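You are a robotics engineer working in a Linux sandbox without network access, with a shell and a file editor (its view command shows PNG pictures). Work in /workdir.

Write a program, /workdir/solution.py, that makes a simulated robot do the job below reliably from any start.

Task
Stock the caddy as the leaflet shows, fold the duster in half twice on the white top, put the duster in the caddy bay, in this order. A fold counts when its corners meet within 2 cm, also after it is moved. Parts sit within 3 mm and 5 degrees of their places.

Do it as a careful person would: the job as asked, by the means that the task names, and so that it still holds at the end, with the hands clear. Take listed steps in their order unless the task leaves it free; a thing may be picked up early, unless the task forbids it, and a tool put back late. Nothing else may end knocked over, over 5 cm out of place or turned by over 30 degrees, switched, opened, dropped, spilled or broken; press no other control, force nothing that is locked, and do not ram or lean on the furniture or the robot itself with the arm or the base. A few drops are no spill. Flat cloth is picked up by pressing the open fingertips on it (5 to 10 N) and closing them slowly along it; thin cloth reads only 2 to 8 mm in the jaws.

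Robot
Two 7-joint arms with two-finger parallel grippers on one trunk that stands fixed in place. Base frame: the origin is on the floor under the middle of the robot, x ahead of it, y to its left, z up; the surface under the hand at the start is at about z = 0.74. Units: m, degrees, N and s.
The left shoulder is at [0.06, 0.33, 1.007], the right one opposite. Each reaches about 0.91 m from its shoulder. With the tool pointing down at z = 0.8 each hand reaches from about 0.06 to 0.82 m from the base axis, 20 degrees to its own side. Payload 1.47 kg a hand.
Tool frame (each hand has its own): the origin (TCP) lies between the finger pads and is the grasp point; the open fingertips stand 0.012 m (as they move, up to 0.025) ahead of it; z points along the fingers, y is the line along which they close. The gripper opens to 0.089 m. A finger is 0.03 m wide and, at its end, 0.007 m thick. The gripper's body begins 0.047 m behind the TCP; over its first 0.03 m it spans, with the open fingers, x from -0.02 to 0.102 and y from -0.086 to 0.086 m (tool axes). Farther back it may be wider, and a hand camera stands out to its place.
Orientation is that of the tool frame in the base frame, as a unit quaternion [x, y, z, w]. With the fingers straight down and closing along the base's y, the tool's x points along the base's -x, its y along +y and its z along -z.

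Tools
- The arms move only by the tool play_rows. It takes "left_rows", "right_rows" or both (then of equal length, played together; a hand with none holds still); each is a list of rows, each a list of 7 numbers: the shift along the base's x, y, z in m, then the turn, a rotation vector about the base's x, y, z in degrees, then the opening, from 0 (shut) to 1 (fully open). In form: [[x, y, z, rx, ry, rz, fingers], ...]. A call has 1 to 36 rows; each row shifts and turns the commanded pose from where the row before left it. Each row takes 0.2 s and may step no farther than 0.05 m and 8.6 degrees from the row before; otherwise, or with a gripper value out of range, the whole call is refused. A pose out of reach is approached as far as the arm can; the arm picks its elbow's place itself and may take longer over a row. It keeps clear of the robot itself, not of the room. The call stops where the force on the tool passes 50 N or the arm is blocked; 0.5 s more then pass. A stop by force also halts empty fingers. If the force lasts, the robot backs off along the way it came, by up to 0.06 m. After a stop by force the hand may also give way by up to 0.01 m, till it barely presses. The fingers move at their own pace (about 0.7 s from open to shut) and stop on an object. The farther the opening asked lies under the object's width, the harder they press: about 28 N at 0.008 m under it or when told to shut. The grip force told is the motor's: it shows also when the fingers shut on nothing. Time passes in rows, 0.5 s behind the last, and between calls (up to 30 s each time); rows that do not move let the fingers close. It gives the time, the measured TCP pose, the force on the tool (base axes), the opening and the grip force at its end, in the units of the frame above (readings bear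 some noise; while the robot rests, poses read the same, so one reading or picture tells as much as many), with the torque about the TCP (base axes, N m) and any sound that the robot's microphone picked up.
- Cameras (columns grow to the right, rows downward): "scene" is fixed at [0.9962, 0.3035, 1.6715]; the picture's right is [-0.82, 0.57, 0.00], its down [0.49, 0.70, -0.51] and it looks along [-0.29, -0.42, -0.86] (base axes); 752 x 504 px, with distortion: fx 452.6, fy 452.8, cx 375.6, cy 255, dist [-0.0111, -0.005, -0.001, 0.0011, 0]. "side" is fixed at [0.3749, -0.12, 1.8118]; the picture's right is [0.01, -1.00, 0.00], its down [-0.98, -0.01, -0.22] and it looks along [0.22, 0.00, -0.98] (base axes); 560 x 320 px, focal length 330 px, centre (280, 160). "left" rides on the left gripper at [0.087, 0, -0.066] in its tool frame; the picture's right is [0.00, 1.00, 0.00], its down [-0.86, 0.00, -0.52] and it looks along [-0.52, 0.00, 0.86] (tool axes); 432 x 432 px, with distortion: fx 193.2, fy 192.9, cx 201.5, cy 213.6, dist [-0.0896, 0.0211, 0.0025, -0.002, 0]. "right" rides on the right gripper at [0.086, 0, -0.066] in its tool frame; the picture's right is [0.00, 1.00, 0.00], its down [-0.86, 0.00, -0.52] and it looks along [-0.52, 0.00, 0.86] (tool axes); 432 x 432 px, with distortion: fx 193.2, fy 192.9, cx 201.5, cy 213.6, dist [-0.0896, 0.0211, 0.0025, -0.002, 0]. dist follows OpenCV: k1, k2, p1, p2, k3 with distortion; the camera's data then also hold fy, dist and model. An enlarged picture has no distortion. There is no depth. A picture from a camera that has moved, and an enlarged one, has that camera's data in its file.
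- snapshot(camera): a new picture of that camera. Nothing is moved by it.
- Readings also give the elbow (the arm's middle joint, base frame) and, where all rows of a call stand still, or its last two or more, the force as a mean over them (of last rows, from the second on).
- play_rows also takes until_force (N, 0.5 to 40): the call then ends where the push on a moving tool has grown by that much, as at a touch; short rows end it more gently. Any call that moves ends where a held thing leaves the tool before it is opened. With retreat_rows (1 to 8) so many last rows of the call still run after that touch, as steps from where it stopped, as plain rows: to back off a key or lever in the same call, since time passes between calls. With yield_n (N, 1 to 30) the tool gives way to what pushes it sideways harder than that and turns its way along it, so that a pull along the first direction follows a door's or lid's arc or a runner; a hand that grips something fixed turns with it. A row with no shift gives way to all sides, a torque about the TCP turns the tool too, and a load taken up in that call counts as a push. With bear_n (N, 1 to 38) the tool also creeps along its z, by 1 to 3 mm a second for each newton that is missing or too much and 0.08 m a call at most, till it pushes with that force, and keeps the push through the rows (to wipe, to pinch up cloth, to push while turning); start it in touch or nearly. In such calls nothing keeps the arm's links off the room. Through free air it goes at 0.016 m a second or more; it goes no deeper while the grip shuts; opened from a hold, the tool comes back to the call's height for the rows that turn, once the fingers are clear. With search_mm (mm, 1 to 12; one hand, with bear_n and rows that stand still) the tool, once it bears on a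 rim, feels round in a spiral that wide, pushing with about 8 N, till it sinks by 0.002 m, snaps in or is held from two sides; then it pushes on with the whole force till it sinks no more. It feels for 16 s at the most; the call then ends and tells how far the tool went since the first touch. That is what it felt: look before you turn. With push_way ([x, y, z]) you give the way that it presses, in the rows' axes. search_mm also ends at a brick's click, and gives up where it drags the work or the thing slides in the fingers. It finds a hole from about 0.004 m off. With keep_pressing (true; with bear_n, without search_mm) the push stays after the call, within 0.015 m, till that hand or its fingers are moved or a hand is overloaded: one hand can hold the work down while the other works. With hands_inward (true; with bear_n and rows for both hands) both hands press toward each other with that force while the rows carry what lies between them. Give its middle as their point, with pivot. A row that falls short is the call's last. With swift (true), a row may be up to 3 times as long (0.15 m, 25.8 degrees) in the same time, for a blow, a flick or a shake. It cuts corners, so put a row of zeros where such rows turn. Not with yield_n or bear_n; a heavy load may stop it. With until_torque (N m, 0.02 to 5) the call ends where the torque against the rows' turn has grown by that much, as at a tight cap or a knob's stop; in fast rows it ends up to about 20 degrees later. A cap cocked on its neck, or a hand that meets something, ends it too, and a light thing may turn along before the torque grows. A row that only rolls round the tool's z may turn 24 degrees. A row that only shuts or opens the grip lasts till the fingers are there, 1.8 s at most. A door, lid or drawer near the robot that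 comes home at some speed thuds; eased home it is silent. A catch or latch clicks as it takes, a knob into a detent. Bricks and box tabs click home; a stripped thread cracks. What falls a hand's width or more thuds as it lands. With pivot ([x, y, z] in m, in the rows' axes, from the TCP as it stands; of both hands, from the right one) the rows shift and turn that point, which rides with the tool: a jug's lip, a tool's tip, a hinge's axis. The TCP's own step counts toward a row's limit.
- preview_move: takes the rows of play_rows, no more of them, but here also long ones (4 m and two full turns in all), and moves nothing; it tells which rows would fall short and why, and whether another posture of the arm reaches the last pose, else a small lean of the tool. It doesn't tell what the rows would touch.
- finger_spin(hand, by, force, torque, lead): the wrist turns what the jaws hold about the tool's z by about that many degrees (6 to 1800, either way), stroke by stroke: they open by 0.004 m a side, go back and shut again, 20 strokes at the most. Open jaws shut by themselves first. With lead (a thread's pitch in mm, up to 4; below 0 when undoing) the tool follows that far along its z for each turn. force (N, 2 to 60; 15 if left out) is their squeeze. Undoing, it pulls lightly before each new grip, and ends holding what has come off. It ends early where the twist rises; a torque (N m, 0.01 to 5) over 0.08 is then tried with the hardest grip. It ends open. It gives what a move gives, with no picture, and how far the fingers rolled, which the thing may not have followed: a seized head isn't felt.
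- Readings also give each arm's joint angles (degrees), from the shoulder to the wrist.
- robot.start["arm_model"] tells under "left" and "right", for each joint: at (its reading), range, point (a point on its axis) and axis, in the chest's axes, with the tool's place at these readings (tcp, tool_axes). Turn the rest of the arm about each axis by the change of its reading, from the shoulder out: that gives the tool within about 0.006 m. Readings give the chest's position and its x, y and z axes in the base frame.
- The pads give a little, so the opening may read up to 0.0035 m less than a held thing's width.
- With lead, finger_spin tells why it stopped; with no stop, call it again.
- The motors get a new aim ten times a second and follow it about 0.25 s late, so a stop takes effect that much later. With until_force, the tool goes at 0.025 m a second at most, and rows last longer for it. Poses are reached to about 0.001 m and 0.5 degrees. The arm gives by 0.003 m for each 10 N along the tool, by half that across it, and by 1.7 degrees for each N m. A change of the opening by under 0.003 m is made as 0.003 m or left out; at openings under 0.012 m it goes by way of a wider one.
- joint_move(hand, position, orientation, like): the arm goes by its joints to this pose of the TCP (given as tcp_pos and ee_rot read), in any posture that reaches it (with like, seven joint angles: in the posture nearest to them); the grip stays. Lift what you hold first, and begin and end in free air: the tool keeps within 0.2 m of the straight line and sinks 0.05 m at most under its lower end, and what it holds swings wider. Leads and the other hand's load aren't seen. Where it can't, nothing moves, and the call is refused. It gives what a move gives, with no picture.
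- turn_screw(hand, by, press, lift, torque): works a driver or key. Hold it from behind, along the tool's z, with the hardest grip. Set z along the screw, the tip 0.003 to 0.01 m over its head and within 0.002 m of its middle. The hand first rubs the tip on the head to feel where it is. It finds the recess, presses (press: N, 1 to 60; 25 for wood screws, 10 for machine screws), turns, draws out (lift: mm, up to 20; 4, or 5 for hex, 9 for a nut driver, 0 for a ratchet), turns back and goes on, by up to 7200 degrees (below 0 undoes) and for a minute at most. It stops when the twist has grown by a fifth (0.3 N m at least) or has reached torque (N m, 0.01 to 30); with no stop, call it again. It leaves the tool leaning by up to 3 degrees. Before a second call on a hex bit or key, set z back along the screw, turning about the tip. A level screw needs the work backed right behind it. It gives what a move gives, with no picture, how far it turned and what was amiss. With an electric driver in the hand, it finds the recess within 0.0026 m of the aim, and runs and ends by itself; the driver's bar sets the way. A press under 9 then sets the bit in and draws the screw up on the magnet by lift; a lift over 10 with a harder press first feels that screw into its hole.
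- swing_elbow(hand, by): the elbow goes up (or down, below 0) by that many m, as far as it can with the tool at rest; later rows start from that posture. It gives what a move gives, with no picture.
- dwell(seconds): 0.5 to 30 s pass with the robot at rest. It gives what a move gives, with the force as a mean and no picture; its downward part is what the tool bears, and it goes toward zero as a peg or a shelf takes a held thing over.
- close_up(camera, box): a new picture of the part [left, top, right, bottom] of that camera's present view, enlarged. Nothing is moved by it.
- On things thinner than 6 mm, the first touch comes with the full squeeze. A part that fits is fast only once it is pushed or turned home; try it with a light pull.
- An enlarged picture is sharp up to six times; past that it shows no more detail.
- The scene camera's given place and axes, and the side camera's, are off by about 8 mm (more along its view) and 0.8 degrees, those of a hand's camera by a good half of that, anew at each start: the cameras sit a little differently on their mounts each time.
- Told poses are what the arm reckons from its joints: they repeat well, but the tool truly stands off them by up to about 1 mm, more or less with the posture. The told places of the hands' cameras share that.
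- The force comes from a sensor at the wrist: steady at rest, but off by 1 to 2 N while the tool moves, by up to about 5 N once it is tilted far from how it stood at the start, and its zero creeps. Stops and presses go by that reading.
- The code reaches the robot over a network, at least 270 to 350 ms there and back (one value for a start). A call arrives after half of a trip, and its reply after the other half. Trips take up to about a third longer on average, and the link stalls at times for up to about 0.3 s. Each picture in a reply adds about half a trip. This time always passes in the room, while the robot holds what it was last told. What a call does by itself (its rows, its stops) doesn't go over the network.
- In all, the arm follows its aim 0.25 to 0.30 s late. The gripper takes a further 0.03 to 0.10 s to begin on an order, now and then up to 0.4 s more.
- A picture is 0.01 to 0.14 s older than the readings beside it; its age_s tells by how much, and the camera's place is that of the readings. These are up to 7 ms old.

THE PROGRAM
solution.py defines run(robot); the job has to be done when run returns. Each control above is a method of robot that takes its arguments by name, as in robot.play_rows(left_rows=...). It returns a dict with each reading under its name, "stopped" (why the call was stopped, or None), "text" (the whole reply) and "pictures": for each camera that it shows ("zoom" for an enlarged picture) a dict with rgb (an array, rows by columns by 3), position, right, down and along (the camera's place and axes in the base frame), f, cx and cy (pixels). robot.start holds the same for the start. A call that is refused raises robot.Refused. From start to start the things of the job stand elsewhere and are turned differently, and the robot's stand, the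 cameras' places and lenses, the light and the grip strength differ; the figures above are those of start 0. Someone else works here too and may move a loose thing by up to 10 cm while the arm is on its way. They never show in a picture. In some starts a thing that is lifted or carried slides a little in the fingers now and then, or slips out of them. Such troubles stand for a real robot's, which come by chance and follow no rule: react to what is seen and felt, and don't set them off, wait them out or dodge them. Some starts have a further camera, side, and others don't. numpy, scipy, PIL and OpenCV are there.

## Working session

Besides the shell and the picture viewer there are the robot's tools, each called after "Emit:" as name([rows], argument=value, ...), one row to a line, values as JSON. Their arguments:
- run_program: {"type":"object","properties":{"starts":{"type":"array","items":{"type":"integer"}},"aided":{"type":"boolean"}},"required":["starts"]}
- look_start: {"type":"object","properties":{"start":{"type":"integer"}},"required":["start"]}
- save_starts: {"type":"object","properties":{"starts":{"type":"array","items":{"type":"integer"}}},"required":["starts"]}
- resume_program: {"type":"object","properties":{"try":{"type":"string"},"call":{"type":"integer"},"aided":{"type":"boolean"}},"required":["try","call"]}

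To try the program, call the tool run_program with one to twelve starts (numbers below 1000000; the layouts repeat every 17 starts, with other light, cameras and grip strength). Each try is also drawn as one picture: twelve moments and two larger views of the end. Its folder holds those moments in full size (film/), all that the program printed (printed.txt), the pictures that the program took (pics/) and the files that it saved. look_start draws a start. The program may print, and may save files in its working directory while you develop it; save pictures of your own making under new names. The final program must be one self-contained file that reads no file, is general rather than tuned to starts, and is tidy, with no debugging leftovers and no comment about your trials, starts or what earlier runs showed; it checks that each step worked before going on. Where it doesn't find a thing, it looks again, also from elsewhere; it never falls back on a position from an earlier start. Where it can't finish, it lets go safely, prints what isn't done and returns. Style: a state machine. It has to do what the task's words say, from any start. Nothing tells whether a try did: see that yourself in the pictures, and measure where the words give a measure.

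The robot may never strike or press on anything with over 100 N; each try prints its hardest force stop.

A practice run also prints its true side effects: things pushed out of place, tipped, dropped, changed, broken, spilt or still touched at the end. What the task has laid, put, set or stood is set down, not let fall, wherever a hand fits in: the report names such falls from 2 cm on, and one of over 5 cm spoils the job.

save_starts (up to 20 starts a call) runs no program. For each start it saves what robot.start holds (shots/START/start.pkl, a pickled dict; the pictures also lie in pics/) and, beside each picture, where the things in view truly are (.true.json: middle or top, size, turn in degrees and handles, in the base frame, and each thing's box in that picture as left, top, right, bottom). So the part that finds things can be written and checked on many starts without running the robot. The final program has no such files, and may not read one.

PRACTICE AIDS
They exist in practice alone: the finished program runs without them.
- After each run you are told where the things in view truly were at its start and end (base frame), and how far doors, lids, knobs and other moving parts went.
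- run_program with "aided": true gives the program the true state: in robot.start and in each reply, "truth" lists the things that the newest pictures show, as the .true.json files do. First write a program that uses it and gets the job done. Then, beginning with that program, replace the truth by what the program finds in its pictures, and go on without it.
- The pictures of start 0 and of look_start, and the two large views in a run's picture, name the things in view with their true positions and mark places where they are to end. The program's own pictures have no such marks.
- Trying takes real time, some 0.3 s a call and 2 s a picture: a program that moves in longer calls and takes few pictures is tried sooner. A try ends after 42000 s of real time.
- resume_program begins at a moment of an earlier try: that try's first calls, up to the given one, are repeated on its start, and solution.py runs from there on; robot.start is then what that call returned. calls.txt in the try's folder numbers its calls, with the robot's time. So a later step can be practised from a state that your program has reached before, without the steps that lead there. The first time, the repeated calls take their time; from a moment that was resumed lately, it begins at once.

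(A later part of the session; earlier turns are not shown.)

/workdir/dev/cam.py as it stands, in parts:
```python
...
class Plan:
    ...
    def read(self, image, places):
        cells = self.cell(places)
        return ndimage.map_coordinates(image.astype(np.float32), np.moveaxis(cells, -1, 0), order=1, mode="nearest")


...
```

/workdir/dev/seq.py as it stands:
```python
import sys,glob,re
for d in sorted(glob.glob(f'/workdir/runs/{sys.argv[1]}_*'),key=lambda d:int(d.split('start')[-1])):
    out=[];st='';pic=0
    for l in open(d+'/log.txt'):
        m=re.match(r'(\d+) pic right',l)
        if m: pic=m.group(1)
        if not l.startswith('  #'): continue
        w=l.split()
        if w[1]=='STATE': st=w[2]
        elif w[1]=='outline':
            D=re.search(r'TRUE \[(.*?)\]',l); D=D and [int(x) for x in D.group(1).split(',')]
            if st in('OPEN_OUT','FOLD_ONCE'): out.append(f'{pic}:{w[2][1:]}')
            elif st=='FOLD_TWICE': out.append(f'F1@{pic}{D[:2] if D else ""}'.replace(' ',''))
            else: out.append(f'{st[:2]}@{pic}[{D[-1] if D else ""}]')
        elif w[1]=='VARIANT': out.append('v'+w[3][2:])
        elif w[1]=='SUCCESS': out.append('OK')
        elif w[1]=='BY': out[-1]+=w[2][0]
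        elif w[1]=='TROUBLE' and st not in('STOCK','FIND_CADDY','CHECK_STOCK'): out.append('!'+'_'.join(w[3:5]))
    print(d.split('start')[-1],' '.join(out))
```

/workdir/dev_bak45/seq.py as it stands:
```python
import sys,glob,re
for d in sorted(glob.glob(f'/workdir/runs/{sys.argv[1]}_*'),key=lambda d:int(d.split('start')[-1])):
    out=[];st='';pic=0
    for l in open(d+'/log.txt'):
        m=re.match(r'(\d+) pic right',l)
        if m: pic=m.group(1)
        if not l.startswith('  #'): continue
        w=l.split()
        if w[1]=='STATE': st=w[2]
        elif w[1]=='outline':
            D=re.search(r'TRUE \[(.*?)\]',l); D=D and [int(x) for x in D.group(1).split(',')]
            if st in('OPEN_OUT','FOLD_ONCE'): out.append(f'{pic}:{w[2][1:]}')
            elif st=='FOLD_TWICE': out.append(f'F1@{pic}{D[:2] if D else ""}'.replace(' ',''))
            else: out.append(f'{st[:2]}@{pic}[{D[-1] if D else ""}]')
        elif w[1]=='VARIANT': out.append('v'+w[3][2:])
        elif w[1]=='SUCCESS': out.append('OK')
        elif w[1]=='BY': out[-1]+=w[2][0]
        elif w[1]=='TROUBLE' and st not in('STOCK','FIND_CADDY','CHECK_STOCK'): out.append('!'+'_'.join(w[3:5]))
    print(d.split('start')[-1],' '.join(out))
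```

```bash
cd /workdir/dev; python3 seq.py 065 2>&1 | cut -c1-420; cat > f3.py <<'E'
import sys,glob,re,numpy as np
for d in sorted(sum((glob.glob(f'/workdir/runs/{r}*') for r in sys.argv[1:]),[])):
    L=open(d+'/log.txt').read().split('\n')
    idx=[i for i,l in enumerate(L) if '# STATE' in l]+[len(L)]
    for a,b in zip(idx,idx[1:]):
        seg=L[a:b]
        if 'FOLD_TWICE' not in seg[0]: continue
        true=lambda l:(lambda m:eval(m.group(1)) if m else None)(re.search(r'TRUE (\[[^]]*\])',l))
        before=next((true(l) for l in seg if '# outline' in l),None)
        gaps=[round(1e3*eval(l.split('gaps')[1])[0],1) for l in seg if '# gaps' in l]
        pin=[re.sub(r'\s+',' ',l[9:]) for l in seg if '# pinch' in l][:1]
        box=next((re.sub(r'\s+',' ',l[7:]) for l in seg if '# box' in l),'')
        after=next((true(l) for l in L[b:] if '# outline' in l),None)
        call=next(l.split()[0] for l in seg if l[:1].isdigit())
        print(d[-2:],call,before and before[:2],gaps,'->',after and after[-1],box.replace('0.','.')[:62],[p.split()[-2] for p in pin],[l[16:26] for l in seg if 'TROUBLE' in l] or '','BOXREJ' if not pin and not any('TROUBLE' in l for l in seg) else '')
E
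python3 f3.py 065
```

```text
42 199:.21D 230:.6P 253:.71D 285:.61D 317:.54P 340:.82E 361:.78 F1@380[4,5] !fingers_did 417:.44D 448:.5D 480:.4D 512:.5D 554:.38D 596:.27D 617:.27D 638:.21D 670:.59P 693:.65E 714:.78 F1@733[5,7] !fingers_did 769:.44D 800:.71D 832:.33D 864:.59D 906:.86E 927:.79 F1@946[5,13] !fingers_did 979:.44D
43 177:.21D 208:.51P 231:.54D 269:.48D 290:.3D 311:.28D 332:.24D 374:.72E 395:.8 F1@414[8,13] ST@453[44]D 479:.3D 500:.34D 531:.32D 563:.44D 595:.32D 627:.8E 648:.79 F1@667[11,20] ST@703[146]D 735:.62D 772:.62D 804:.36D 836:.49D 868:.39D 889:.26D
44 181:.21D 212:.56P 240:.78E 261:.8 F1@280[2,8] !fingers_did 315:.43D 356:.81E 377:.79 F1@396[7,20] ST@432[23] ST@447[21] CH@466[28] OK 474:.25D 489:.25D 519:.37D 540:.31D 572:.3D 603:.39D 635:.35D 656:.24D 693:.45P 719:.7D 751:.56P 774:.8E 795:.79E 816:.79 F1@835[4,11] !fingers_did 868:.46D 894:.24D 924:.39D 945:.29D
45 184:.21D 215:.31D 236:.31D 267:.28D 288:.37D 320:.73E 341:.8 F1@360[4,6] !fingers_did 393:.47D 434:.74E 455:.79 F1@474[7,10] !fingers_did 510:.45D 540:.29D 561:.32D 582:.34D 614:.83E 635:.79 F1@654[2,6] !fingers_did 687:.45D 717:.29D 738:.32D 770:.65P 793:.8E 814:.78 F1@833[5,8] !fingers_did 866:.45D 886:.42D 918:.67E 939:.78E
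46 179:.21D 210:.7E 231:.8 F1@250[5,11] ST@286[24] ST@301[21] CH@320[34] OK 328:.26D 343:.22D 363:.32D 400:.65E 423:.68D 444:.34D 465:.3D 497:.64P 525:.71E 546:.68D 578:.61E 599:.8D 631:.78D 663:.84E 684:.8 F1@703[6,10] !fingers_did 736:.45D 756:.42D 798:.38D 819:.31D 856:.38D 888:.37D
47 192:.21D 223:.44D 255:.84E 276:.78 F1@295[3,14] !fingers_did 328:.44D 348:.37D 369:.37D 405:.28D 437:.55P 460:.85E 481:.79 F1@500[5,11] !pose_was F1@523[5,11] !fingers_did 560:.45D 601:.8E 622:.81E 643:.79 F1@662[10,22] ST@697[35] ST@711[31] CH@730[26] OK 738:.26D 759:.2D 790:.43D 822:.35D 854:.31D 886:.56P 909:.8E 930:.81 F1@949[5,5] !fingers_did 985:.43D 1015:.41D 1036:.26D
48 261:.21D 281:.33D 302:.33D 323:.39D 355:.73E 376:.79 F1@395[5,8] !fingers_did 428:.45D 448:.35D 480:.66E 501:.77 F1@520[6,7] !fingers_did 556:.44D 587:.58P 610:.44D 642:.45D 674:.58E 695:.74E 716:.78 F1@735[8,9] ST@771[18] ST@786[18] CH@805[15] OK 813:.27D 828:.16D 848:.37D 880:.64E !duster_was !duster_was !duster_was !duster_was !duster_was !duster_was !duster_was !duster_was !duster_was !duster_was !duster_was !
49 183:.21D 214:.45D 235:.32D 266:.33D 298:.69E 319:.8D 361:.48D 382:.3D 414:.34D 446:.55P 469:.83E 490:.79 F1@509[3,14] !duster_was !duster_was !duster_was !duster_was !duster_was !duster_was !duster_was !duster_was !duster_was !duster_was !duster_was !duster_was !duster_was !duster_was !duster_was !duster_was !duster_was !duster_was !duster_was !duster_was !duster_was !duster_was !duster_was !duster_was
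50 183:.21D 203:.35D 235:.35D 277:.67P 300:.8E 321:.78 F1@340[3,8] ST@376[29] ST@391[29] CH@410[35] OK 418:.26D 434:.23D 454:.3D 486:.5D 507:.29D 528:.35D 549:.28D 581:.31D 613:.26D 645:.3D 677:.78E 698:.78 F1@717[10,18] !fingers_did 750:.44D 791:.68E 812:.77 F1@831[7,11] ST@867[152]D 888:.37D 909:.34D 941:.48D
51 196:.21D 216:.26D 237:.3D 258:.22D 290:.46D 322:.63E 343:.79 F1@362[9,12] ST@401[134]D 422:.2D 443:.35D 475:.66D 507:.45D 539:.64D 571:.46D 613:.57D 655:.51P 678:.59D 710:.74D 747:.42D 779:.29D 811:.82E 834:.78E 855:.8E
52 201:.21D 232:.67E 253:.78 F1@272[4,10] !fingers_did 308:.45D 338:.32D 360:.39D 392:.67E 413:.78E 434:.79 F1@453[9,10] !fingers_did 493:.45D 513:.4D 534:.36D !slipped_out 565:.24D 607:.29D 628:.3D 649:.21D 680:.27D 712:.32D 744:.92P 767:.74E 788:.78 F1@807[6,10] !fingers_did 840:.46D 871:.94D 903:.59E 924:.8 F1@943[1,11] !fingers_did 976:.46D
53 310:.21D 341:.57E 362:.81 F1@381[6,7] !fingers_did 414:.45D 434:.37D 456:.38D 477:.3D 519:.46P 542:.5D 563:.26D 584:.23D 605:.29D 626:.25D 658:.55P 681:.83E 702:.8 F1@721[6,10] !fingers_did 758:.46D 778:.43D 810:.75E 836:.69D 868:.62P 891:.75D 923:.67D 954:.35D
42 379 [4, 5] [4.0, 2.3] -> 305  [.5863 .0466] .0406 [.1655 .3348] [.1733 .3389] .0054 ['0'] ['fingers di'] 
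42 732 [5, 7] [3.6, 2.6] -> 309  [.5868 .0484] .4628 [.1661 .3326] [.1735 .3382] .0052 ['0'] ['fingers di'] 
42 945 [5, 13] [3.6, 2.3] -> 317  [.5863 .0498] -.4066 [.165 .333] [.1733 .3362] .0043 ['0'] ['fingers di'] 
43 413 [8, 13] [4.3, 3.2] -> 44  [.5837 .0477] .098 [.1651 .3333] [.1714 .3371] .0056 ['0']  
43 666 [11, 20] [1.9, 7.2] -> 146  [.5869 .0542] -.3005 [.1669 .3339] [.1736 .3433] .0116 ['0']  
44 279 [2, 8] [3.9, 2.7] -> 290  [.5847 .0487] -.1819 [.1662 .3332] [.173 .339] .0039 ['0'] ['fingers di'] 
44 395 [7, 20] [3.9, 4.5] -> 23  [.5843 .0513] .0529 [.1662 .3339] [.172 .338] .0057 ['0']  
44 834 [4, 11] [2.4, 2.4] -> 324  [.5855 .0519] -.84 [.1663 .3335] [.1733 .3377] .005 ['0'] ['fingers di'] 
45 359 [4, 6] [4.0, 2.5] -> 328  [.5854 .0534] -.7319 [.166 .334] [.17 .338] .0066 ['0'] ['fingers di'] 
45 473 [7, 10] [4.5, 2.5] -> 300  [.5853 .0536] -1.0992 [.1662 .3338] [.1732 .3401] .0058 ['0'] ['fingers di'] 
45 653 [2, 6] [2.5, 2.5] -> 327  [.5845 .0523] -.1694 [.1654 .3318] [.1734 .3362] .0047 ['0'] ['fingers di'] 
45 832 [5, 8] [2.5, 2.7] -> 330  [.5844 .0505] -.2609 [.1651 .334 ] [.172 .3369] .0044 ['0'] ['fingers di'] 
46 249 [5, 11] [3.9, 4.4] -> 24  [.5822 .05 ] .2194 [.1676 .3326] [.1754 .3383] .0052 ['0']  
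46 702 [6, 10] [4.4, 2.3] -> 316  [.5811 .0499] -.24 [.1658 .3341] [.174 .338] .0054 ['0'] ['fingers di'] 
47 294 [3, 14] [3.6, 2.5] -> 317  [.5834 .0505] .1981 [.1662 .3325] [.1728 .336 ] .0053 ['0'] ['fingers di'] 
47 499 [5, 11] [] -> 338  [.5831 .0485] .6402 [.1649 .333 ] [.17 .338] .0047 [] ['se was not'] 
47 522 [5, 11] [2.5, 3.1] -> 315  [.5833 .0492] .6034 [.1651 .3344] [.17 .338] .0059 ['0'] ['fingers di'] 
47 661 [10, 22] [2.8, 4.8] -> 35  [.5819 .0538] 1.1185 [.1639 .3344] [.1723 .3389] .0062 ['0']  
47 948 [5, 5] [4.8, 2.5] -> 290  [.5839 .0493] 1.1839 [.1661 .3341] [.1726 .3376] .0054 ['0'] ['fingers di'] 
48 394 [5, 8] [3.9, 2.8] -> 327  [.5822 .0505] -.1152 [.1662 .3326] [.1751 .34 ] .0043 ['0'] ['fingers di'] 
48 519 [6, 7] [3.9, 2.5] -> 318  [.5839 .053 ] -.9066 [.1663 .3321] [.1747 .3398] .0048 ['0'] ['fingers di'] 
48 734 [8, 9] [3.9, 3.9] -> 18  [.5827 .0528] -.0649 [.1649 .3321] [.1734 .3382] .0049 ['0']  
49 508 [3, 14] [3.5, 3.2] -> None  [.5855 .0473] .2497 [.1652 .3337] [.172 .336] .0048 ['0']  
50 339 [3, 8] [4.8, 3.5] -> 29  [.5852 .0512] .3082 [.1647 .3329] [.174 .336] .0051 ['0']  
50 716 [10, 18] [3.5, 2.6] -> 311  [.5867 .0539] -.0349 [.1657 .3343] [.1734 .3402] .0093 ['0'] ['fingers di'] 
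50 830 [7, 11] [7.7, 10.2] -> 152  [.5836 .0496] -1.0748 [.1634 .3328] [.1698 .3441] .0147 ['0']  
51 361 [9, 12] [4.4, 3.6] -> 134  [.5868 .05 ] .0684 [.165 .3335] [.172 .34 ] .0045 ['0']  
52 271 [4, 10] [4.1, 2.4] -> 320  [.584 .0497] .9231 [.167 .3329] [.175 .3371] .0051 ['0'] ['fingers di'] 
52 452 [9, 10] [4.1, 2.4] -> 307  [.5849 .0486] .2117 [.166 .3368] [.172 .34 ] .0037 ['0'] ['fingers di'] 
52 806 [6, 10] [4.9, 2.4] -> 326  [.5827 .0499] .0234 [.165 .3352] [.1717 .3402] .0068 ['0'] ['fingers di'] 
52 942 [1, 11] [4.1, 2.4] -> 324  [.5827 .0513] .5127 [.165 .3334] [.172 .336] .0042 ['0'] ['fingers di'] 
53 380 [6, 7] [3.9, 2.3] -> 323  [.5834 .0507] .1376 [.1664 .3338] [.1734 .3403] .0045 ['0'] ['fingers di'] 
53 720 [6, 10] [2.1, 2.8] -> 322  [.5826 .0467] .4466 [.1647 .3339] [.172 .34 ] .0047 ['0'] ['fingers di'] 
```

```bash
cd /workdir/dev; ls; wc -l base.py cam.py caddy.py parts.py rig.py stock.py cloth.py fold.py main.py; cat go gx mk
```

```text
arm.py
base.py
caddy.py
cam.py
cloth.py
dbg.py
dr.py
dr2.py
dr3.py
e1.py
e2.py
e3.py
e4.py
e5.py
f2.py
f3.py
fe.py
fold.py
go
gx
ins.py
lg
ll
main.py
mk
mont.py
off.py
parts.py
r0.py
r1.py
res.py
rig.py
rr
seq.py
shots.py
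show
stock.py
sw.py
t1.py
t10.py
t2.py
t20.py
t21.py
t22.py
t3.py
t4.py
t5.py
t6.py
t7.py
t8.py
t9.py
tc.py
tc2.py
tk.py
x1.py
x10.py
x11.py
x12.py
x13.py
x14.py
x15.py
x16.py
x17.py
x18.py
x19.py
x2.py
x20.py
x21.py
x22.py
x23.py
x24.py
x3.py
x4.py
x5.py
x6.py
x7.py
x8.py
x9.py
    61 base.py
   154 cam.py
   153 caddy.py
   226 parts.py
   204 rig.py
   508 stock.py
   121 cloth.py
   421 fold.py
   206 main.py
  2054 total
#!/bin/bash
# go start call STATE limit
cd /workdir/dev; echo "RESUME = ($1, $2, '$3'); LIMIT = ${4:-8}; AGAIN = ${5:-0}" > r0.py
./mk base.py cam.py caddy.py parts.py rig.py stock.py cloth.py fold.py main.py dbg.py res.py r0.py r1.py
#!/bin/bash
# gx run call STATE file
cd /workdir/dev; echo "RESUME = ('$1', $2, '$3'); LIMIT = ${5:-8}; AGAIN = 0" > r0.py
./mk base.py cam.py caddy.py parts.py rig.py stock.py cloth.py fold.py main.py dbg.py res.py r0.py r1.py $4
#!/bin/bash
cd /workdir/dev; cat "$@" > ../solution.py; python3 -m py_compile ../solution.py && date
```

```bash
cd /workdir/dev; cat fold.py
```

```text
# ---------------------------------------------------------------- handling the duster

PINCH_AHEAD = 0.022
ONE_LAYER, TWO_LAYERS = 0.0014, 0.0032
LOW_POSTURE = [70, 15, -35, 165, 12, -57, 108]


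class Pair:
    """Both hands as one body, placed by the point midway between their fingertips, a yaw and a forward lean."""

    def __init__(self, rig):
        self.rig = rig
        left, right = self.tips()
        self.middle, self.half = (left + right) / 2, math.dist(left[:2], right[:2]) / 2
        self.yaw, self.lean = wrap(bearing_of(left - right) - 90), 0.0
        self.axes = {side: turn([0, 0, -self.yaw]) @ rig.axes(side) for side in SIDES}

    def tips(self):
        return [self.rig.pos(side) + PINCH_AHEAD * self.rig.axes(side)[:, 2] for side in SIDES]

    def splay(self, left, right):
        """From the next move on, the cameras face outward and the fingers lean inward by these angles."""
        self.axes = {"left": tool_axes(90, -left), "right": tool_axes(-90, -right)}

    def upright(self):
        """From the next move on, the fingers point straight down but for the pair's lean, with the cameras not facing inward."""
        for side, out in OUTWARD.items():
            outward = 90 + wrap(out * bearing_of(self.axes[side][:, 0]) - 90)
            self.axes[side] = tool_axes(out * np.clip(outward, 0, 90))

    def pose(self, side, middle, yaw, lean):
        axes = turn([0, 0, yaw]) @ turn([0, -lean, 0]) @ self.axes[side]
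        return middle + OUTWARD[side] * self.half * heading(yaw + 90) - PINCH_AHEAD * axes[:, 2], axes

    def go(self, *way, **options):
        """Goes through (middle, yaw, lean) waypoints, turning in small steps so that the hands keep their distance."""
        steps = []
        for middle, yaw, lean in way:
            count = max(1, math.ceil(abs(yaw - self.yaw) / 8))
            steps += zip(*(np.linspace(a, b, count + 1)[1:] for a, b in ((self.middle, middle), (self.yaw, yaw), (self.lean, lean))))
            self.middle, self.yaw, self.lean = middle, yaw, lean
        return self.rig.move(**{side: [self.pose(side, *step) for step in steps] for side in SIDES}, **options)

    def carry(self, *way, **options):
        stopped = self.go(*way, **options)
        if min(self.rig.gap(side) for side in SIDES) < 0.001:
            raise Slip("the duster slipped out of the fingers")
        if stopped and stopped != SHORT:
            raise Trouble("the hands were stopped on their way")

    def stretch(self, half):
        """Parts the hands until the cloth between them is just taut."""
        self.half = half
        self.go((self.middle, self.yaw, self.lean), until_force=2)
        self.half = math.dist(*self.tips()) / 2 - 0.004


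class Folder:
    """Opens the duster out, folds it and puts it in the bay."""

    def __init__(self, bench):
        self.bench, self.rig = bench, bench.rig
        self.main = bench.hand
        self.other = "left" if self.main == "right" else "right"
        self.out = OUTWARD[self.other]
        self.square_on = -math.degrees(math.atan(bench.front[1]))
        self.centre = bench.caddy.origin[1] + 0.395 * self.out
        self.seen_at = self.centre + 0.1 * self.out
        self.disturbed, self.spurned, self.dice = False, np.zeros(3), np.random.default_rng(0)

    def place(self, depth, aside, height):
        """A point by its distance behind the top's edge, from the work's centre line away from the caddy, and over the top."""
        y = self.centre + aside * self.out
        return np.array([self.bench.front[0] + self.bench.front[1] * y + depth, y, self.bench.top + height])

    def holds(self, side):
        return self.rig.asked[side] < 0.001 < self.rig.gap(side)

    def view(self, depth, y):
        eye = at_height(self.place(depth, (y - self.centre) * self.out, 0), self.bench.top + 0.34)
        corners = at_height(eye, self.bench.top) + [[0.33, 0.27, 0], [-0.12, -0.27, 0]]
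        return self.bench.look_down(eye, 0, corners)

    def seen_from(self):
        """The y at which the camera is as nearly over the duster as it gets beside the other hand."""
        return self.out * min(self.seen_at * self.out, self.centre * self.out + 0.12)

    def look(self, thickness=0.003):
        """The duster's outline, from more places if the first view does not show all of it."""
        views = []
        for depth, y in ((0.05, self.seen_from()), (0.16, self.centre + 0.12 * self.out), (0.0, self.centre - 0.1 * self.out),
                         (0.1, self.bench.caddy.origin[1])):
            views.append(self.view(depth, y))
            outline = Outline(views, self.bench.top + thickness)
            if outline.area and outline.whole:
                break
        if not outline.area:
            raise Trouble("the duster was not found")
        note("outline", round(outline.area / SQUARE ** 2, 2), outline.whole, outline.middle[:2])
        self.seen_at = outline.middle[1]
        return outline

    def look_closer(self, outline):
        """Adds a view from above the duster's far side, which trims off what only seems to be covered by raised folds."""
        view = self.view(min(self.bench.inland(outline.rim).max() - 0.04, 0.26), self.seen_from())
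        closer = Outline(outline.views + [view], outline.level)
        return closer if closer.area else outline

    def corner_view(self, corner, yaw, steepest=38):
        """A close view of a corner from beyond it, where the edges of its layers face the camera."""
        corner = at_height(corner, self.bench.top)
        side, idle = (self.other, self.main)[::1 if (corner[1] - self.centre) * self.out > -0.03 else -1]
        poses = [eye_pose(corner + 0.2 * turn(angle * heading(yaw + 90)) @ UP, yaw, 26 - angle) for angle in range(steepest, -30, -4)]
        self.bench.park(idle)
        self.bench.travel(*next((pose for pose in poses if self.rig.slack(side, *pose) > 0.005), poses[-1]), FULL_GAP, side)
        return self.rig.look(side, around(corner - 0.015 * heading(yaw), 0.06))

    def touch_pose(self, place, yaw, lean, gap):
        """The pose in which the open fingertips stand on the top around a place."""
        axes = tool_axes(yaw, lean)
        corner = -0.014 * np.clip(lean / 11.5, -1, 1)
        return at_height(place, self.bench.top) - axes @ [corner, 0, tip_length(gap)], axes

    def reach(self, side, place, yaw, leans=(0, 8, -8, 16, -16, 25, -25, 35, -35)):
        """A pinch at this place as (place, yaw, lean), as upright as the arm allows. None if it cannot be made."""
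        if place is None or self.bench.inland(place) < 0.012:
            return None
        if self.bench.caddy.distance(place) < 0.045 and not self.bench.caddy.in_bay(place, 0.05):
            return None
        for lean in leans:
            tcp, axes = self.touch_pose(place, yaw, lean, 0.05)
            if min(self.rig.slack(side, tcp + up * UP, axes) for up in (0, 0.09)) > 0.004:
                return place, yaw, lean
        return None

    def hover(self, side, spot, gap):
        """Brings the open fingers over a spot. A hand that has to turn far does so well to its own side."""
        tcp, axes = self.touch_pose(*spot, gap)
        if abs(spot[1]) > 125:
            beside = tcp + [-0.03, 0.14 * OUTWARD[side], 0.12]
            self.bench.travel(beside, tool_axes(100 * np.sign(spot[1])), gap, side)
            self.bench.travel(beside - [0, 0.05 * OUTWARD[side], 0.03], axes, gap, side)
        self.bench.travel(tcp + 0.08 * UP, axes, gap, side)

    def approach(self, outline, spots, gap, agreement):
        """Brings the open fingers over their spots and makes sure that the duster still lies there as it was seen."""
        if not self.holds(self.other):
            self.bench.park(self.other)
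        if self.main in spots:
            self.hover(self.main, spots[self.main], gap)
        else:
            self.bench.park(self.main)
        if self.other in spots:
            self.hover(self.other, spots[self.other], gap)
        for side, spot in spots.items():
            found = outline.agreement(self.rig.look(side), spot[0])
            note("pinch", side, spot[0][:2], spot[1], spot[2], found)
            if found < agreement:
                raise Trouble("the duster was no longer where it had been seen")

    def press_and_close(self, spots, gap, flat=True):
        """Presses the open fingertips on the cloth, closes them along it and lifts them a little."""
        rig = self.rig
        poses = {side: self.touch_pose(*spot, gap) for side, spot in spots.items()}
        way = {side: [(tcp + 0.008 * UP, axes)] for side, (tcp, axes) in poses.items()}
        if rig.move(**way, speed=0.1, **({} if flat else dict(until_force=7))):
            for side in spots:
                rig.go(side, *way[side], until_force=7)
        rig.move(**{side: [(None,)] for side in spots}, least=3, bear_n=8, push_way=DOWN)
        with contextlib.suppress(Slip):
            rig.move(**{side: [(None, None, 0.0)] for side in spots}, least=5, settle=2, bear_n=8, push_way=DOWN)
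            rig.move(**{side: [(rig.pos(side) + 0.008 * UP,)] for side in spots}, settle=4)
        note("gaps", [rig.gap(side) for side in spots])

    def pinch(self, outline, spots, gap, flat=True):
        """Takes hold of the duster at these spots; a hand that misses tries again, wider."""
        rig = self.rig
        self.approach(outline, spots, gap, 0.85 if flat else 0.6)
        for wider in (0.0, 0.008, 0.016):
            if wider:
                rig.move(**{side: [(rig.pos(side) + 0.012 * UP, None, gap + wider)] for side in spots}, least=3)
                places = {side: outline.foothold(place, heading(yaw + 90), gap + wider, 0.006) for side, (place, yaw, _) in spots.items()}
                spots = {side: spot if places[side] is None else (places[side], *spot[1:]) for side, spot in spots.items()}
            self.press_and_close(spots, gap + wider, flat)
            spots = {side: spot for side, spot in spots.items() if rig.gap(side) < ONE_LAYER}
            if not spots:
                self.disturbed = True
                return
        raise Trouble("the fingers did not get hold of the duster")

    def release(self, sides, gap, back=0.0):
        """Opens the fingers, draws them back along their length and parks the hands."""
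        rig = self.rig
        rig.move(**{side: [(None, None, gap)] for side in sides}, least=4)
        clear = {side: rig.pos(side) - back * rig.axes(side)[:, 2] for side in sides}
        rig.move(**{side: [(p,), (p + 0.08 * UP,)] for side, p in clear.items()}, speed=0.09)
        for side in sides:
            self.bench.park(side, over_top=True)

    def put_down(self):
        """Sets down whatever is held of the duster, on the free part of the top, and clears the hands away."""
        rig, holding = self.rig, [side for side in SIDES if self.holds(side)]
        for side in SIDES:
            if side not in holding:
                self.bench.rise(side, 0.12)
                self.bench.park(side)
        if holding:
            tips = np.mean([rig.pos(side) + PINCH_AHEAD * rig.axes(side)[:, 2] for side in holding], axis=0)
            aside = 0.08 + 0.08 * self.out * np.mean([OUTWARD[side] for side in holding])
            way = at_height(tips, self.bench.top + 0.3), self.place(0.13, aside - 0.15 / len(holding), 0.39), self.place(0.15, aside, 0.06)
            with contextlib.suppress(Slip):
                if self.disturbed:
                    rig.move(**{side: [(rig.pos(side) + point - tips,) for point in way] for side in holding}, speed=0.12)
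                    rig.move(**{side: [(rig.pos(side) - 0.04 * UP,)] for side in holding}, until_force=4)
            self.release(holding, 0.04)

    def tip_spots(self, outline, side, tip):
        """The ways in which a hand can pinch a tip, as (merit, spot), the best first."""
        found = []
        for yaw in OUTWARD[side] * np.arange(-60, 121, 15):
            closing = heading(yaw + 90)
            spot = self.reach(side, outline.foothold(tip.point, closing, 0.046, 0.006), yaw)
            if spot:
                deepest = max(math.dist(tip.point, spot[0] + s * closing) for s in (0.023, -0.023))
                found.append((tip.merit - 8 * max(deepest - 0.055, 0) - 0.3 * max(0.7 - abs(closing @ tip.way), 0)
                              - 0.002 * abs(spot[2]) - 0.0005 * abs(yaw - 50 * OUTWARD[side]), spot))
        return sorted(found, key=lambda way: -way[0])

    def hands_fit(self, *poses):
        """Whether two hands and their wrists keep clear of each other."""
        hands = [tcp + hand_points(0.06) @ axes.T for tcp, axes in poses]
        wrists = [tcp - np.linspace(0.1, 0.25, 4)[:, None] * axes[:, 2] for tcp, axes in poses]
        return all(np.linalg.norm(a[:, None] - b, axis=-1).min() > room for (a, b), room in ((hands, 0.05), (wrists, 0.15)))

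    def tips_of(self, outline, whim):
        """The outline's tips; `whim` brings chance into their merits, so that a failed choice is not repeated for ever."""
        tips = [tip._replace(merit=tip.merit + whim * self.dice.normal()) for tip in outline.tips()]
        note("tips", [(t.point[:2].round(3).tolist(), round(float(t.merit), 2)) for t in tips])
        return tips

    def pair_spots(self, outline, whim):
        """Pinches on two clean tips that lie about as far apart as two corners do, or None."""
        tips = self.tips_of(outline, whim)
        ways = [[(tip, *way) for tip in tips for way in self.tip_spots(outline, side, tip)[:5] if way[0] > 0.62] for side in SIDES]
        pairs = [(merit_a + merit_b, left, right) for (a, merit_a, left), (b, merit_b, right) in itertools.product(*ways)
                 if 0.17 < math.dist(a.point, b.point) < 1.1 * SQUARE and unit(left[0] - right[0])[1] > 0.35]
        for _, *spots in sorted(pairs, key=lambda pair: -pair[0]):
            if self.hands_fit(*(self.touch_pose(*spot, 0.05) for spot in spots)):
                return dict(zip(SIDES, spots))
        return None

    def draw_out(self, outline, whim):
        """Lets the duster hang by one tip and draws it out along the top, away from the caddy. Gives the holding hand."""
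        rig, tips = self.rig, self.tips_of(outline, whim) + [Tip(outline.middle, heading(90), -1.0)]
        ways = sorted(((merit - 0.5 * (side == self.main) - 0.4 * (math.dist(tip.point, self.spurned) < 0.08), side, spot)
                       for side in SIDES for tip in tips for merit, spot in self.tip_spots(outline, side, tip)[:1]),
                      key=lambda way: -way[0])
        self.spurned = np.zeros(3)
        if not ways:
            raise Trouble("the duster lies out of reach")
        _, side, spot = ways[0]
        self.pinch(outline, {side: spot}, 0.046, flat=False)
        if rig.gap(side) > TWO_LAYERS and len(ways) > 1 and ways[1][0] > 0.5:
            self.release([side], 0.046)
            _, side, spot = ways[1]
            self.pinch(outline, {side: spot}, 0.046, flat=False)
        end, lean = (self.place(0.15, 0.32, 0.04), 10) if side == self.other else (self.place(0.15, 0.12, 0.04), 35)
        lifted, high = rig.pos(side) + 0.16 * UP, tool_axes(self.square_on, 45)
        rig.go(side, (lifted, tool_axes(rig.azimuth(side, lifted), 30)), (self.place(0.11, -0.13, 0.45), high), speed=0.16, settle=3)
        rig.go(side, (end + [0, -0.06 * self.out, 0.025], tool_axes(rig.azimuth(side, end), lean)), (end,), speed=0.13)
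        self.seen_at = self.centre + 0.06 * self.out
        if not self.holds(side):
            raise Slip("the duster slipped out of the fingers")
        return side

    def take_second_tip(self, whim, anyway):
        """With one tip held and the rest drawn out, pinches a tip at the side. Tells whether that was worth doing.

        Held by a free corner, the duster reaches nearly as far as its diagonal, to the opposite corner."""
        outline = Outline([self.view(0.05, self.seen_at)], self.bench.top + 0.006)
        if not outline.area:
            raise Trouble("the duster was not found")
        holding = self.rig.pos(self.other), self.rig.axes(self.other)
        held = at_height(holding[0], 0.0)
        tail = max(outline.rim, key=lambda point: math.dist(point, held))
        note("tail", tail[:2], math.dist(tail, held))
        if math.dist(tail, held) < SQUARE - 0.008 and not anyway:
            self.spurned = held
            return False
        opposite = np.interp(math.dist(tail, held), (0.29, 0.35), (0.0, 0.7))
        ways = [(merit - opposite * (math.dist(tip.point, tail) < 0.06) - 3 * max(0.24 - math.dist(tip.point, held), 0), spot)
                for tip in self.tips_of(outline, whim) if math.dist(tip.point, held) > 0.17
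                for merit, spot in self.tip_spots(outline, self.main, tip)]
        for _, spot in sorted(ways, key=lambda way: -way[0]):
            if self.hands_fit(holding, self.touch_pose(*spot, 0.05)):
                self.pinch(outline, {self.main: spot}, 0.046, flat=False)
                return True
        raise Trouble("no second tip of the duster could be reached")

    def edge_spots(self, outline, edge, depth, inset):
        """Pinches for both hands at the ends of a line that runs `depth` within an edge. None if out of reach."""
        along = edge.along * np.sign(edge.along[1])
        middle = edge.middle + depth * edge.inward
        low, high = outline.span(middle, along)
        spots = {"left": self.reach("left", middle + (high - inset) * along, bearing_of(along)),
                 "right": self.reach("right", middle + (low + inset) * along, bearing_of(-along))}
        return spots if all(spots.values()) and along[1] > 0.3 else None

    def lay_flat(self, shift, depth):
        """Hangs the duster from both hands before the top's edge and draws it over that edge, that far onto the top."""
        pair, yaw = Pair(self.rig), self.square_on
        pair.half = max(pair.half - 0.012, 0.08)
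        pair.carry((pair.middle + 0.05 * UP, pair.yaw, 0), speed=0.12)
        pair.upright()
        pair.carry((self.place(0.076, shift / 2, 0.375), yaw, 45), speed=0.15)
        pair.stretch(0.24)
        note("stretched", pair.half * 2)
        aside = pair.half - 0.16 + shift
        pair.carry((self.place(-0.035, aside, 0.32), yaw, 30), (self.place(-0.042, aside, 0.16), yaw, 10), speed=0.13)
        pair.carry((self.place(0.088, aside, 0.068), yaw, 10), (self.place(depth - 0.007, aside, 0.024), yaw, 25),
                   (self.place(depth, aside, 0.014), yaw, 25), speed=0.1)
        self.release(SIDES, 0.04)
        self.seen_at = self.place(0, aside, 0)[1]

    def fold(self, aside):
        """Lifts the pinched middle line, hangs the halves before the top's edge and draws them over it, taut and even."""
        pair, yaw = Pair(self.rig), self.square_on
        pair.half -= 0.001
        lifted = at_height(pair.middle - 0.03 * heading(yaw), self.bench.top + 0.185)
        pair.carry((pair.middle + 0.03 * UP, pair.yaw, 0), (lifted, pair.yaw, 20 * (abs(pair.yaw - yaw) < 45)), speed=0.08)
        pair.carry((self.place(0.03, aside, 0.185), yaw, 20), (self.place(-0.035, aside, 0.18), yaw, 20),
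                   (self.place(-0.04, aside, 0.1), yaw, 10), speed=0.08, spin=25)
        note("hanging")
        end = self.place(SQUARE / 2 - 0.008, aside, 0.014)
        lean = next((lean for lean in range(-15, 20, 5)
                     if min(self.rig.slack(side, *pair.pose(side, end + 0.01 * UP, yaw, lean)) for side in SIDES) > 0.005), 20)
        pair.carry((self.place(0.035, aside, 0.05), yaw, lean / 2), (end + [-0.007, 0, 0.008], yaw, lean), (end, yaw, lean), speed=0.07)
        self.release(SIDES, 0.03, 0.035)
        self.seen_at = end[1]

    def cross_spots(self, box):
        """Pinches at both ends of the halved duster's short middle line, the one at the fold first. None if out of reach."""
        way = heading(box.yaw)
        crest = box.middle + box.size[0] / 2 * way
        opening = crest - SQUARE / 2 * way
        inset = np.clip(0.013 - self.bench.inland(opening), 0.018, 0.035)
        spots = {self.main: self.reach(self.main, crest - 0.013 * way, box.yaw, (0, 4, 8, 12, 16)),
                 self.other: self.reach(self.other, opening + inset * way, box.yaw + 174 * self.out, (-25,))}
        return spots if all(spots.values()) else None

    def pinch_both_layers(self, outline, spots):
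        """Pinches the fold, which raises a ridge in both layers, and then that ridge at the open edges."""
        self.approach(outline, spots, 0.045, 0.85)
        for side, spot in spots.items():
            self.press_and_close({side: spot}, 0.045)
            self.disturbed = self.holds(self.main)
            if self.rig.gap(side) < (ONE_LAYER if side == self.main else TWO_LAYERS):
                self.release(list(spots), 0.045)
                raise Trouble("the fingers did not get hold of both layers")

    def shove(self, outline, box, yaw, twist, shift):
        """Presses the open fingertips on the folded duster and turns and slides it on the top."""
        rig, side, gap = self.rig, self.main, 0.08
        spot = self.reach(side, box.middle, yaw, (0,))
        if not spot:
            raise Trouble("the folded duster lies out of reach")
        self.bench.park(self.other)
        self.hover(side, spot, gap)
        if outline.agreement(rig.look(side), box.middle) < 0.85:
            raise Trouble("the duster was no longer where it had been seen")
        rig.go(side, (self.touch_pose(*spot, gap)[0] + 0.01 * UP,), speed=0.1)
        rig.go(side, (None,), least=3, bear_n=5, push_way=DOWN)
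        self.disturbed, start = True, rig.pos(side)
        way = [(start + t * shift, tool_axes(yaw + t * twist)) for t in (0.5, 1.0)]
        stopped = rig.go(side, *way, speed=0.05, spin=25, bear_n=5, push_way=DOWN)
        rig.go(side, (rig.pos(side) + 0.015 * UP, None, FULL_GAP), (rig.pos(side) + 0.09 * UP,))
        if stopped:
            raise Trouble("the duster could not be shifted")

    def take_overhang(self, box):
        """Takes the edges that stand out over the top's edge by their faces, with both hands. Gives the pair."""
        rig, yaw = self.rig, self.square_on
        aside = (box.middle[1] - self.centre) * self.out
        for side in SIDES:
            self.bench.park(side)
        pair = Pair(rig)
        pair.splay(*(20, 12)[::self.out])
        rig.move(**{side: [(None, None, 0.07)] for side in SIDES})
        pair.half = 0.13
        for side in SIDES:
            rig.swing(side, *pair.pose(side, self.place(-0.02, aside, 0.15), yaw, 60), LOW_POSTURE)
        pair.half, pair.yaw = 0.065, yaw
        for depth, height in ((-0.026, 0.07), (-0.026, -0.005), (-0.008, -0.003)):
            if pair.go((self.place(depth, aside, height), yaw, 65), speed=0.1):
                raise Trouble("the hands did not get to the top's edge")
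        self.disturbed = True
        rig.move(**{side: [(rig.pos(side) + 0.006 * UP, None, 0.045)] for side in SIDES}, least=3)
        rig.move(**{side: [(None, None, 0.0)] for side in SIDES}, least=6, settle=2)
        note("gaps", [rig.gap(side) for side in SIDES])
        if min(rig.gap(side) for side in SIDES) < TWO_LAYERS:
            self.disturbed = False
            raise Trouble("the fingers did not get hold of all layers")
        pair.carry((self.place(0.003, aside, 0.04), yaw, 65), (self.place(0.083, aside, 0.14), yaw, 65),
                   (self.place(0.12, aside, 0.2), yaw, 65), speed=0.08)
        return pair

    def lay_in_bay(self, pair):
        """Carries the hanging duster over the bay and lays it in from the far wall toward the near one."""
        caddy = self.bench.caddy

        def over_bay(ahead, height, lean):
            return caddy.world([Caddy.BAY_MIDDLE + ahead, 0.01 * self.out, height - Caddy.BLOCK]), caddy.yaw, lean

        pair.splay(*(32, 3)[::self.out])
        pair.carry(over_bay(0.06, 0.2, 65), speed=0.1, settle=2)
        note("over bay")
        pair.carry(over_bay(0.06, 0.145, 65), over_bay(-0.018, 0.055, 48), over_bay(-0.047, 0.027, 28), speed=0.06)
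        self.release(SIDES, 0.022, 0.06)
        self.seen_at = caddy.origin[1]
```

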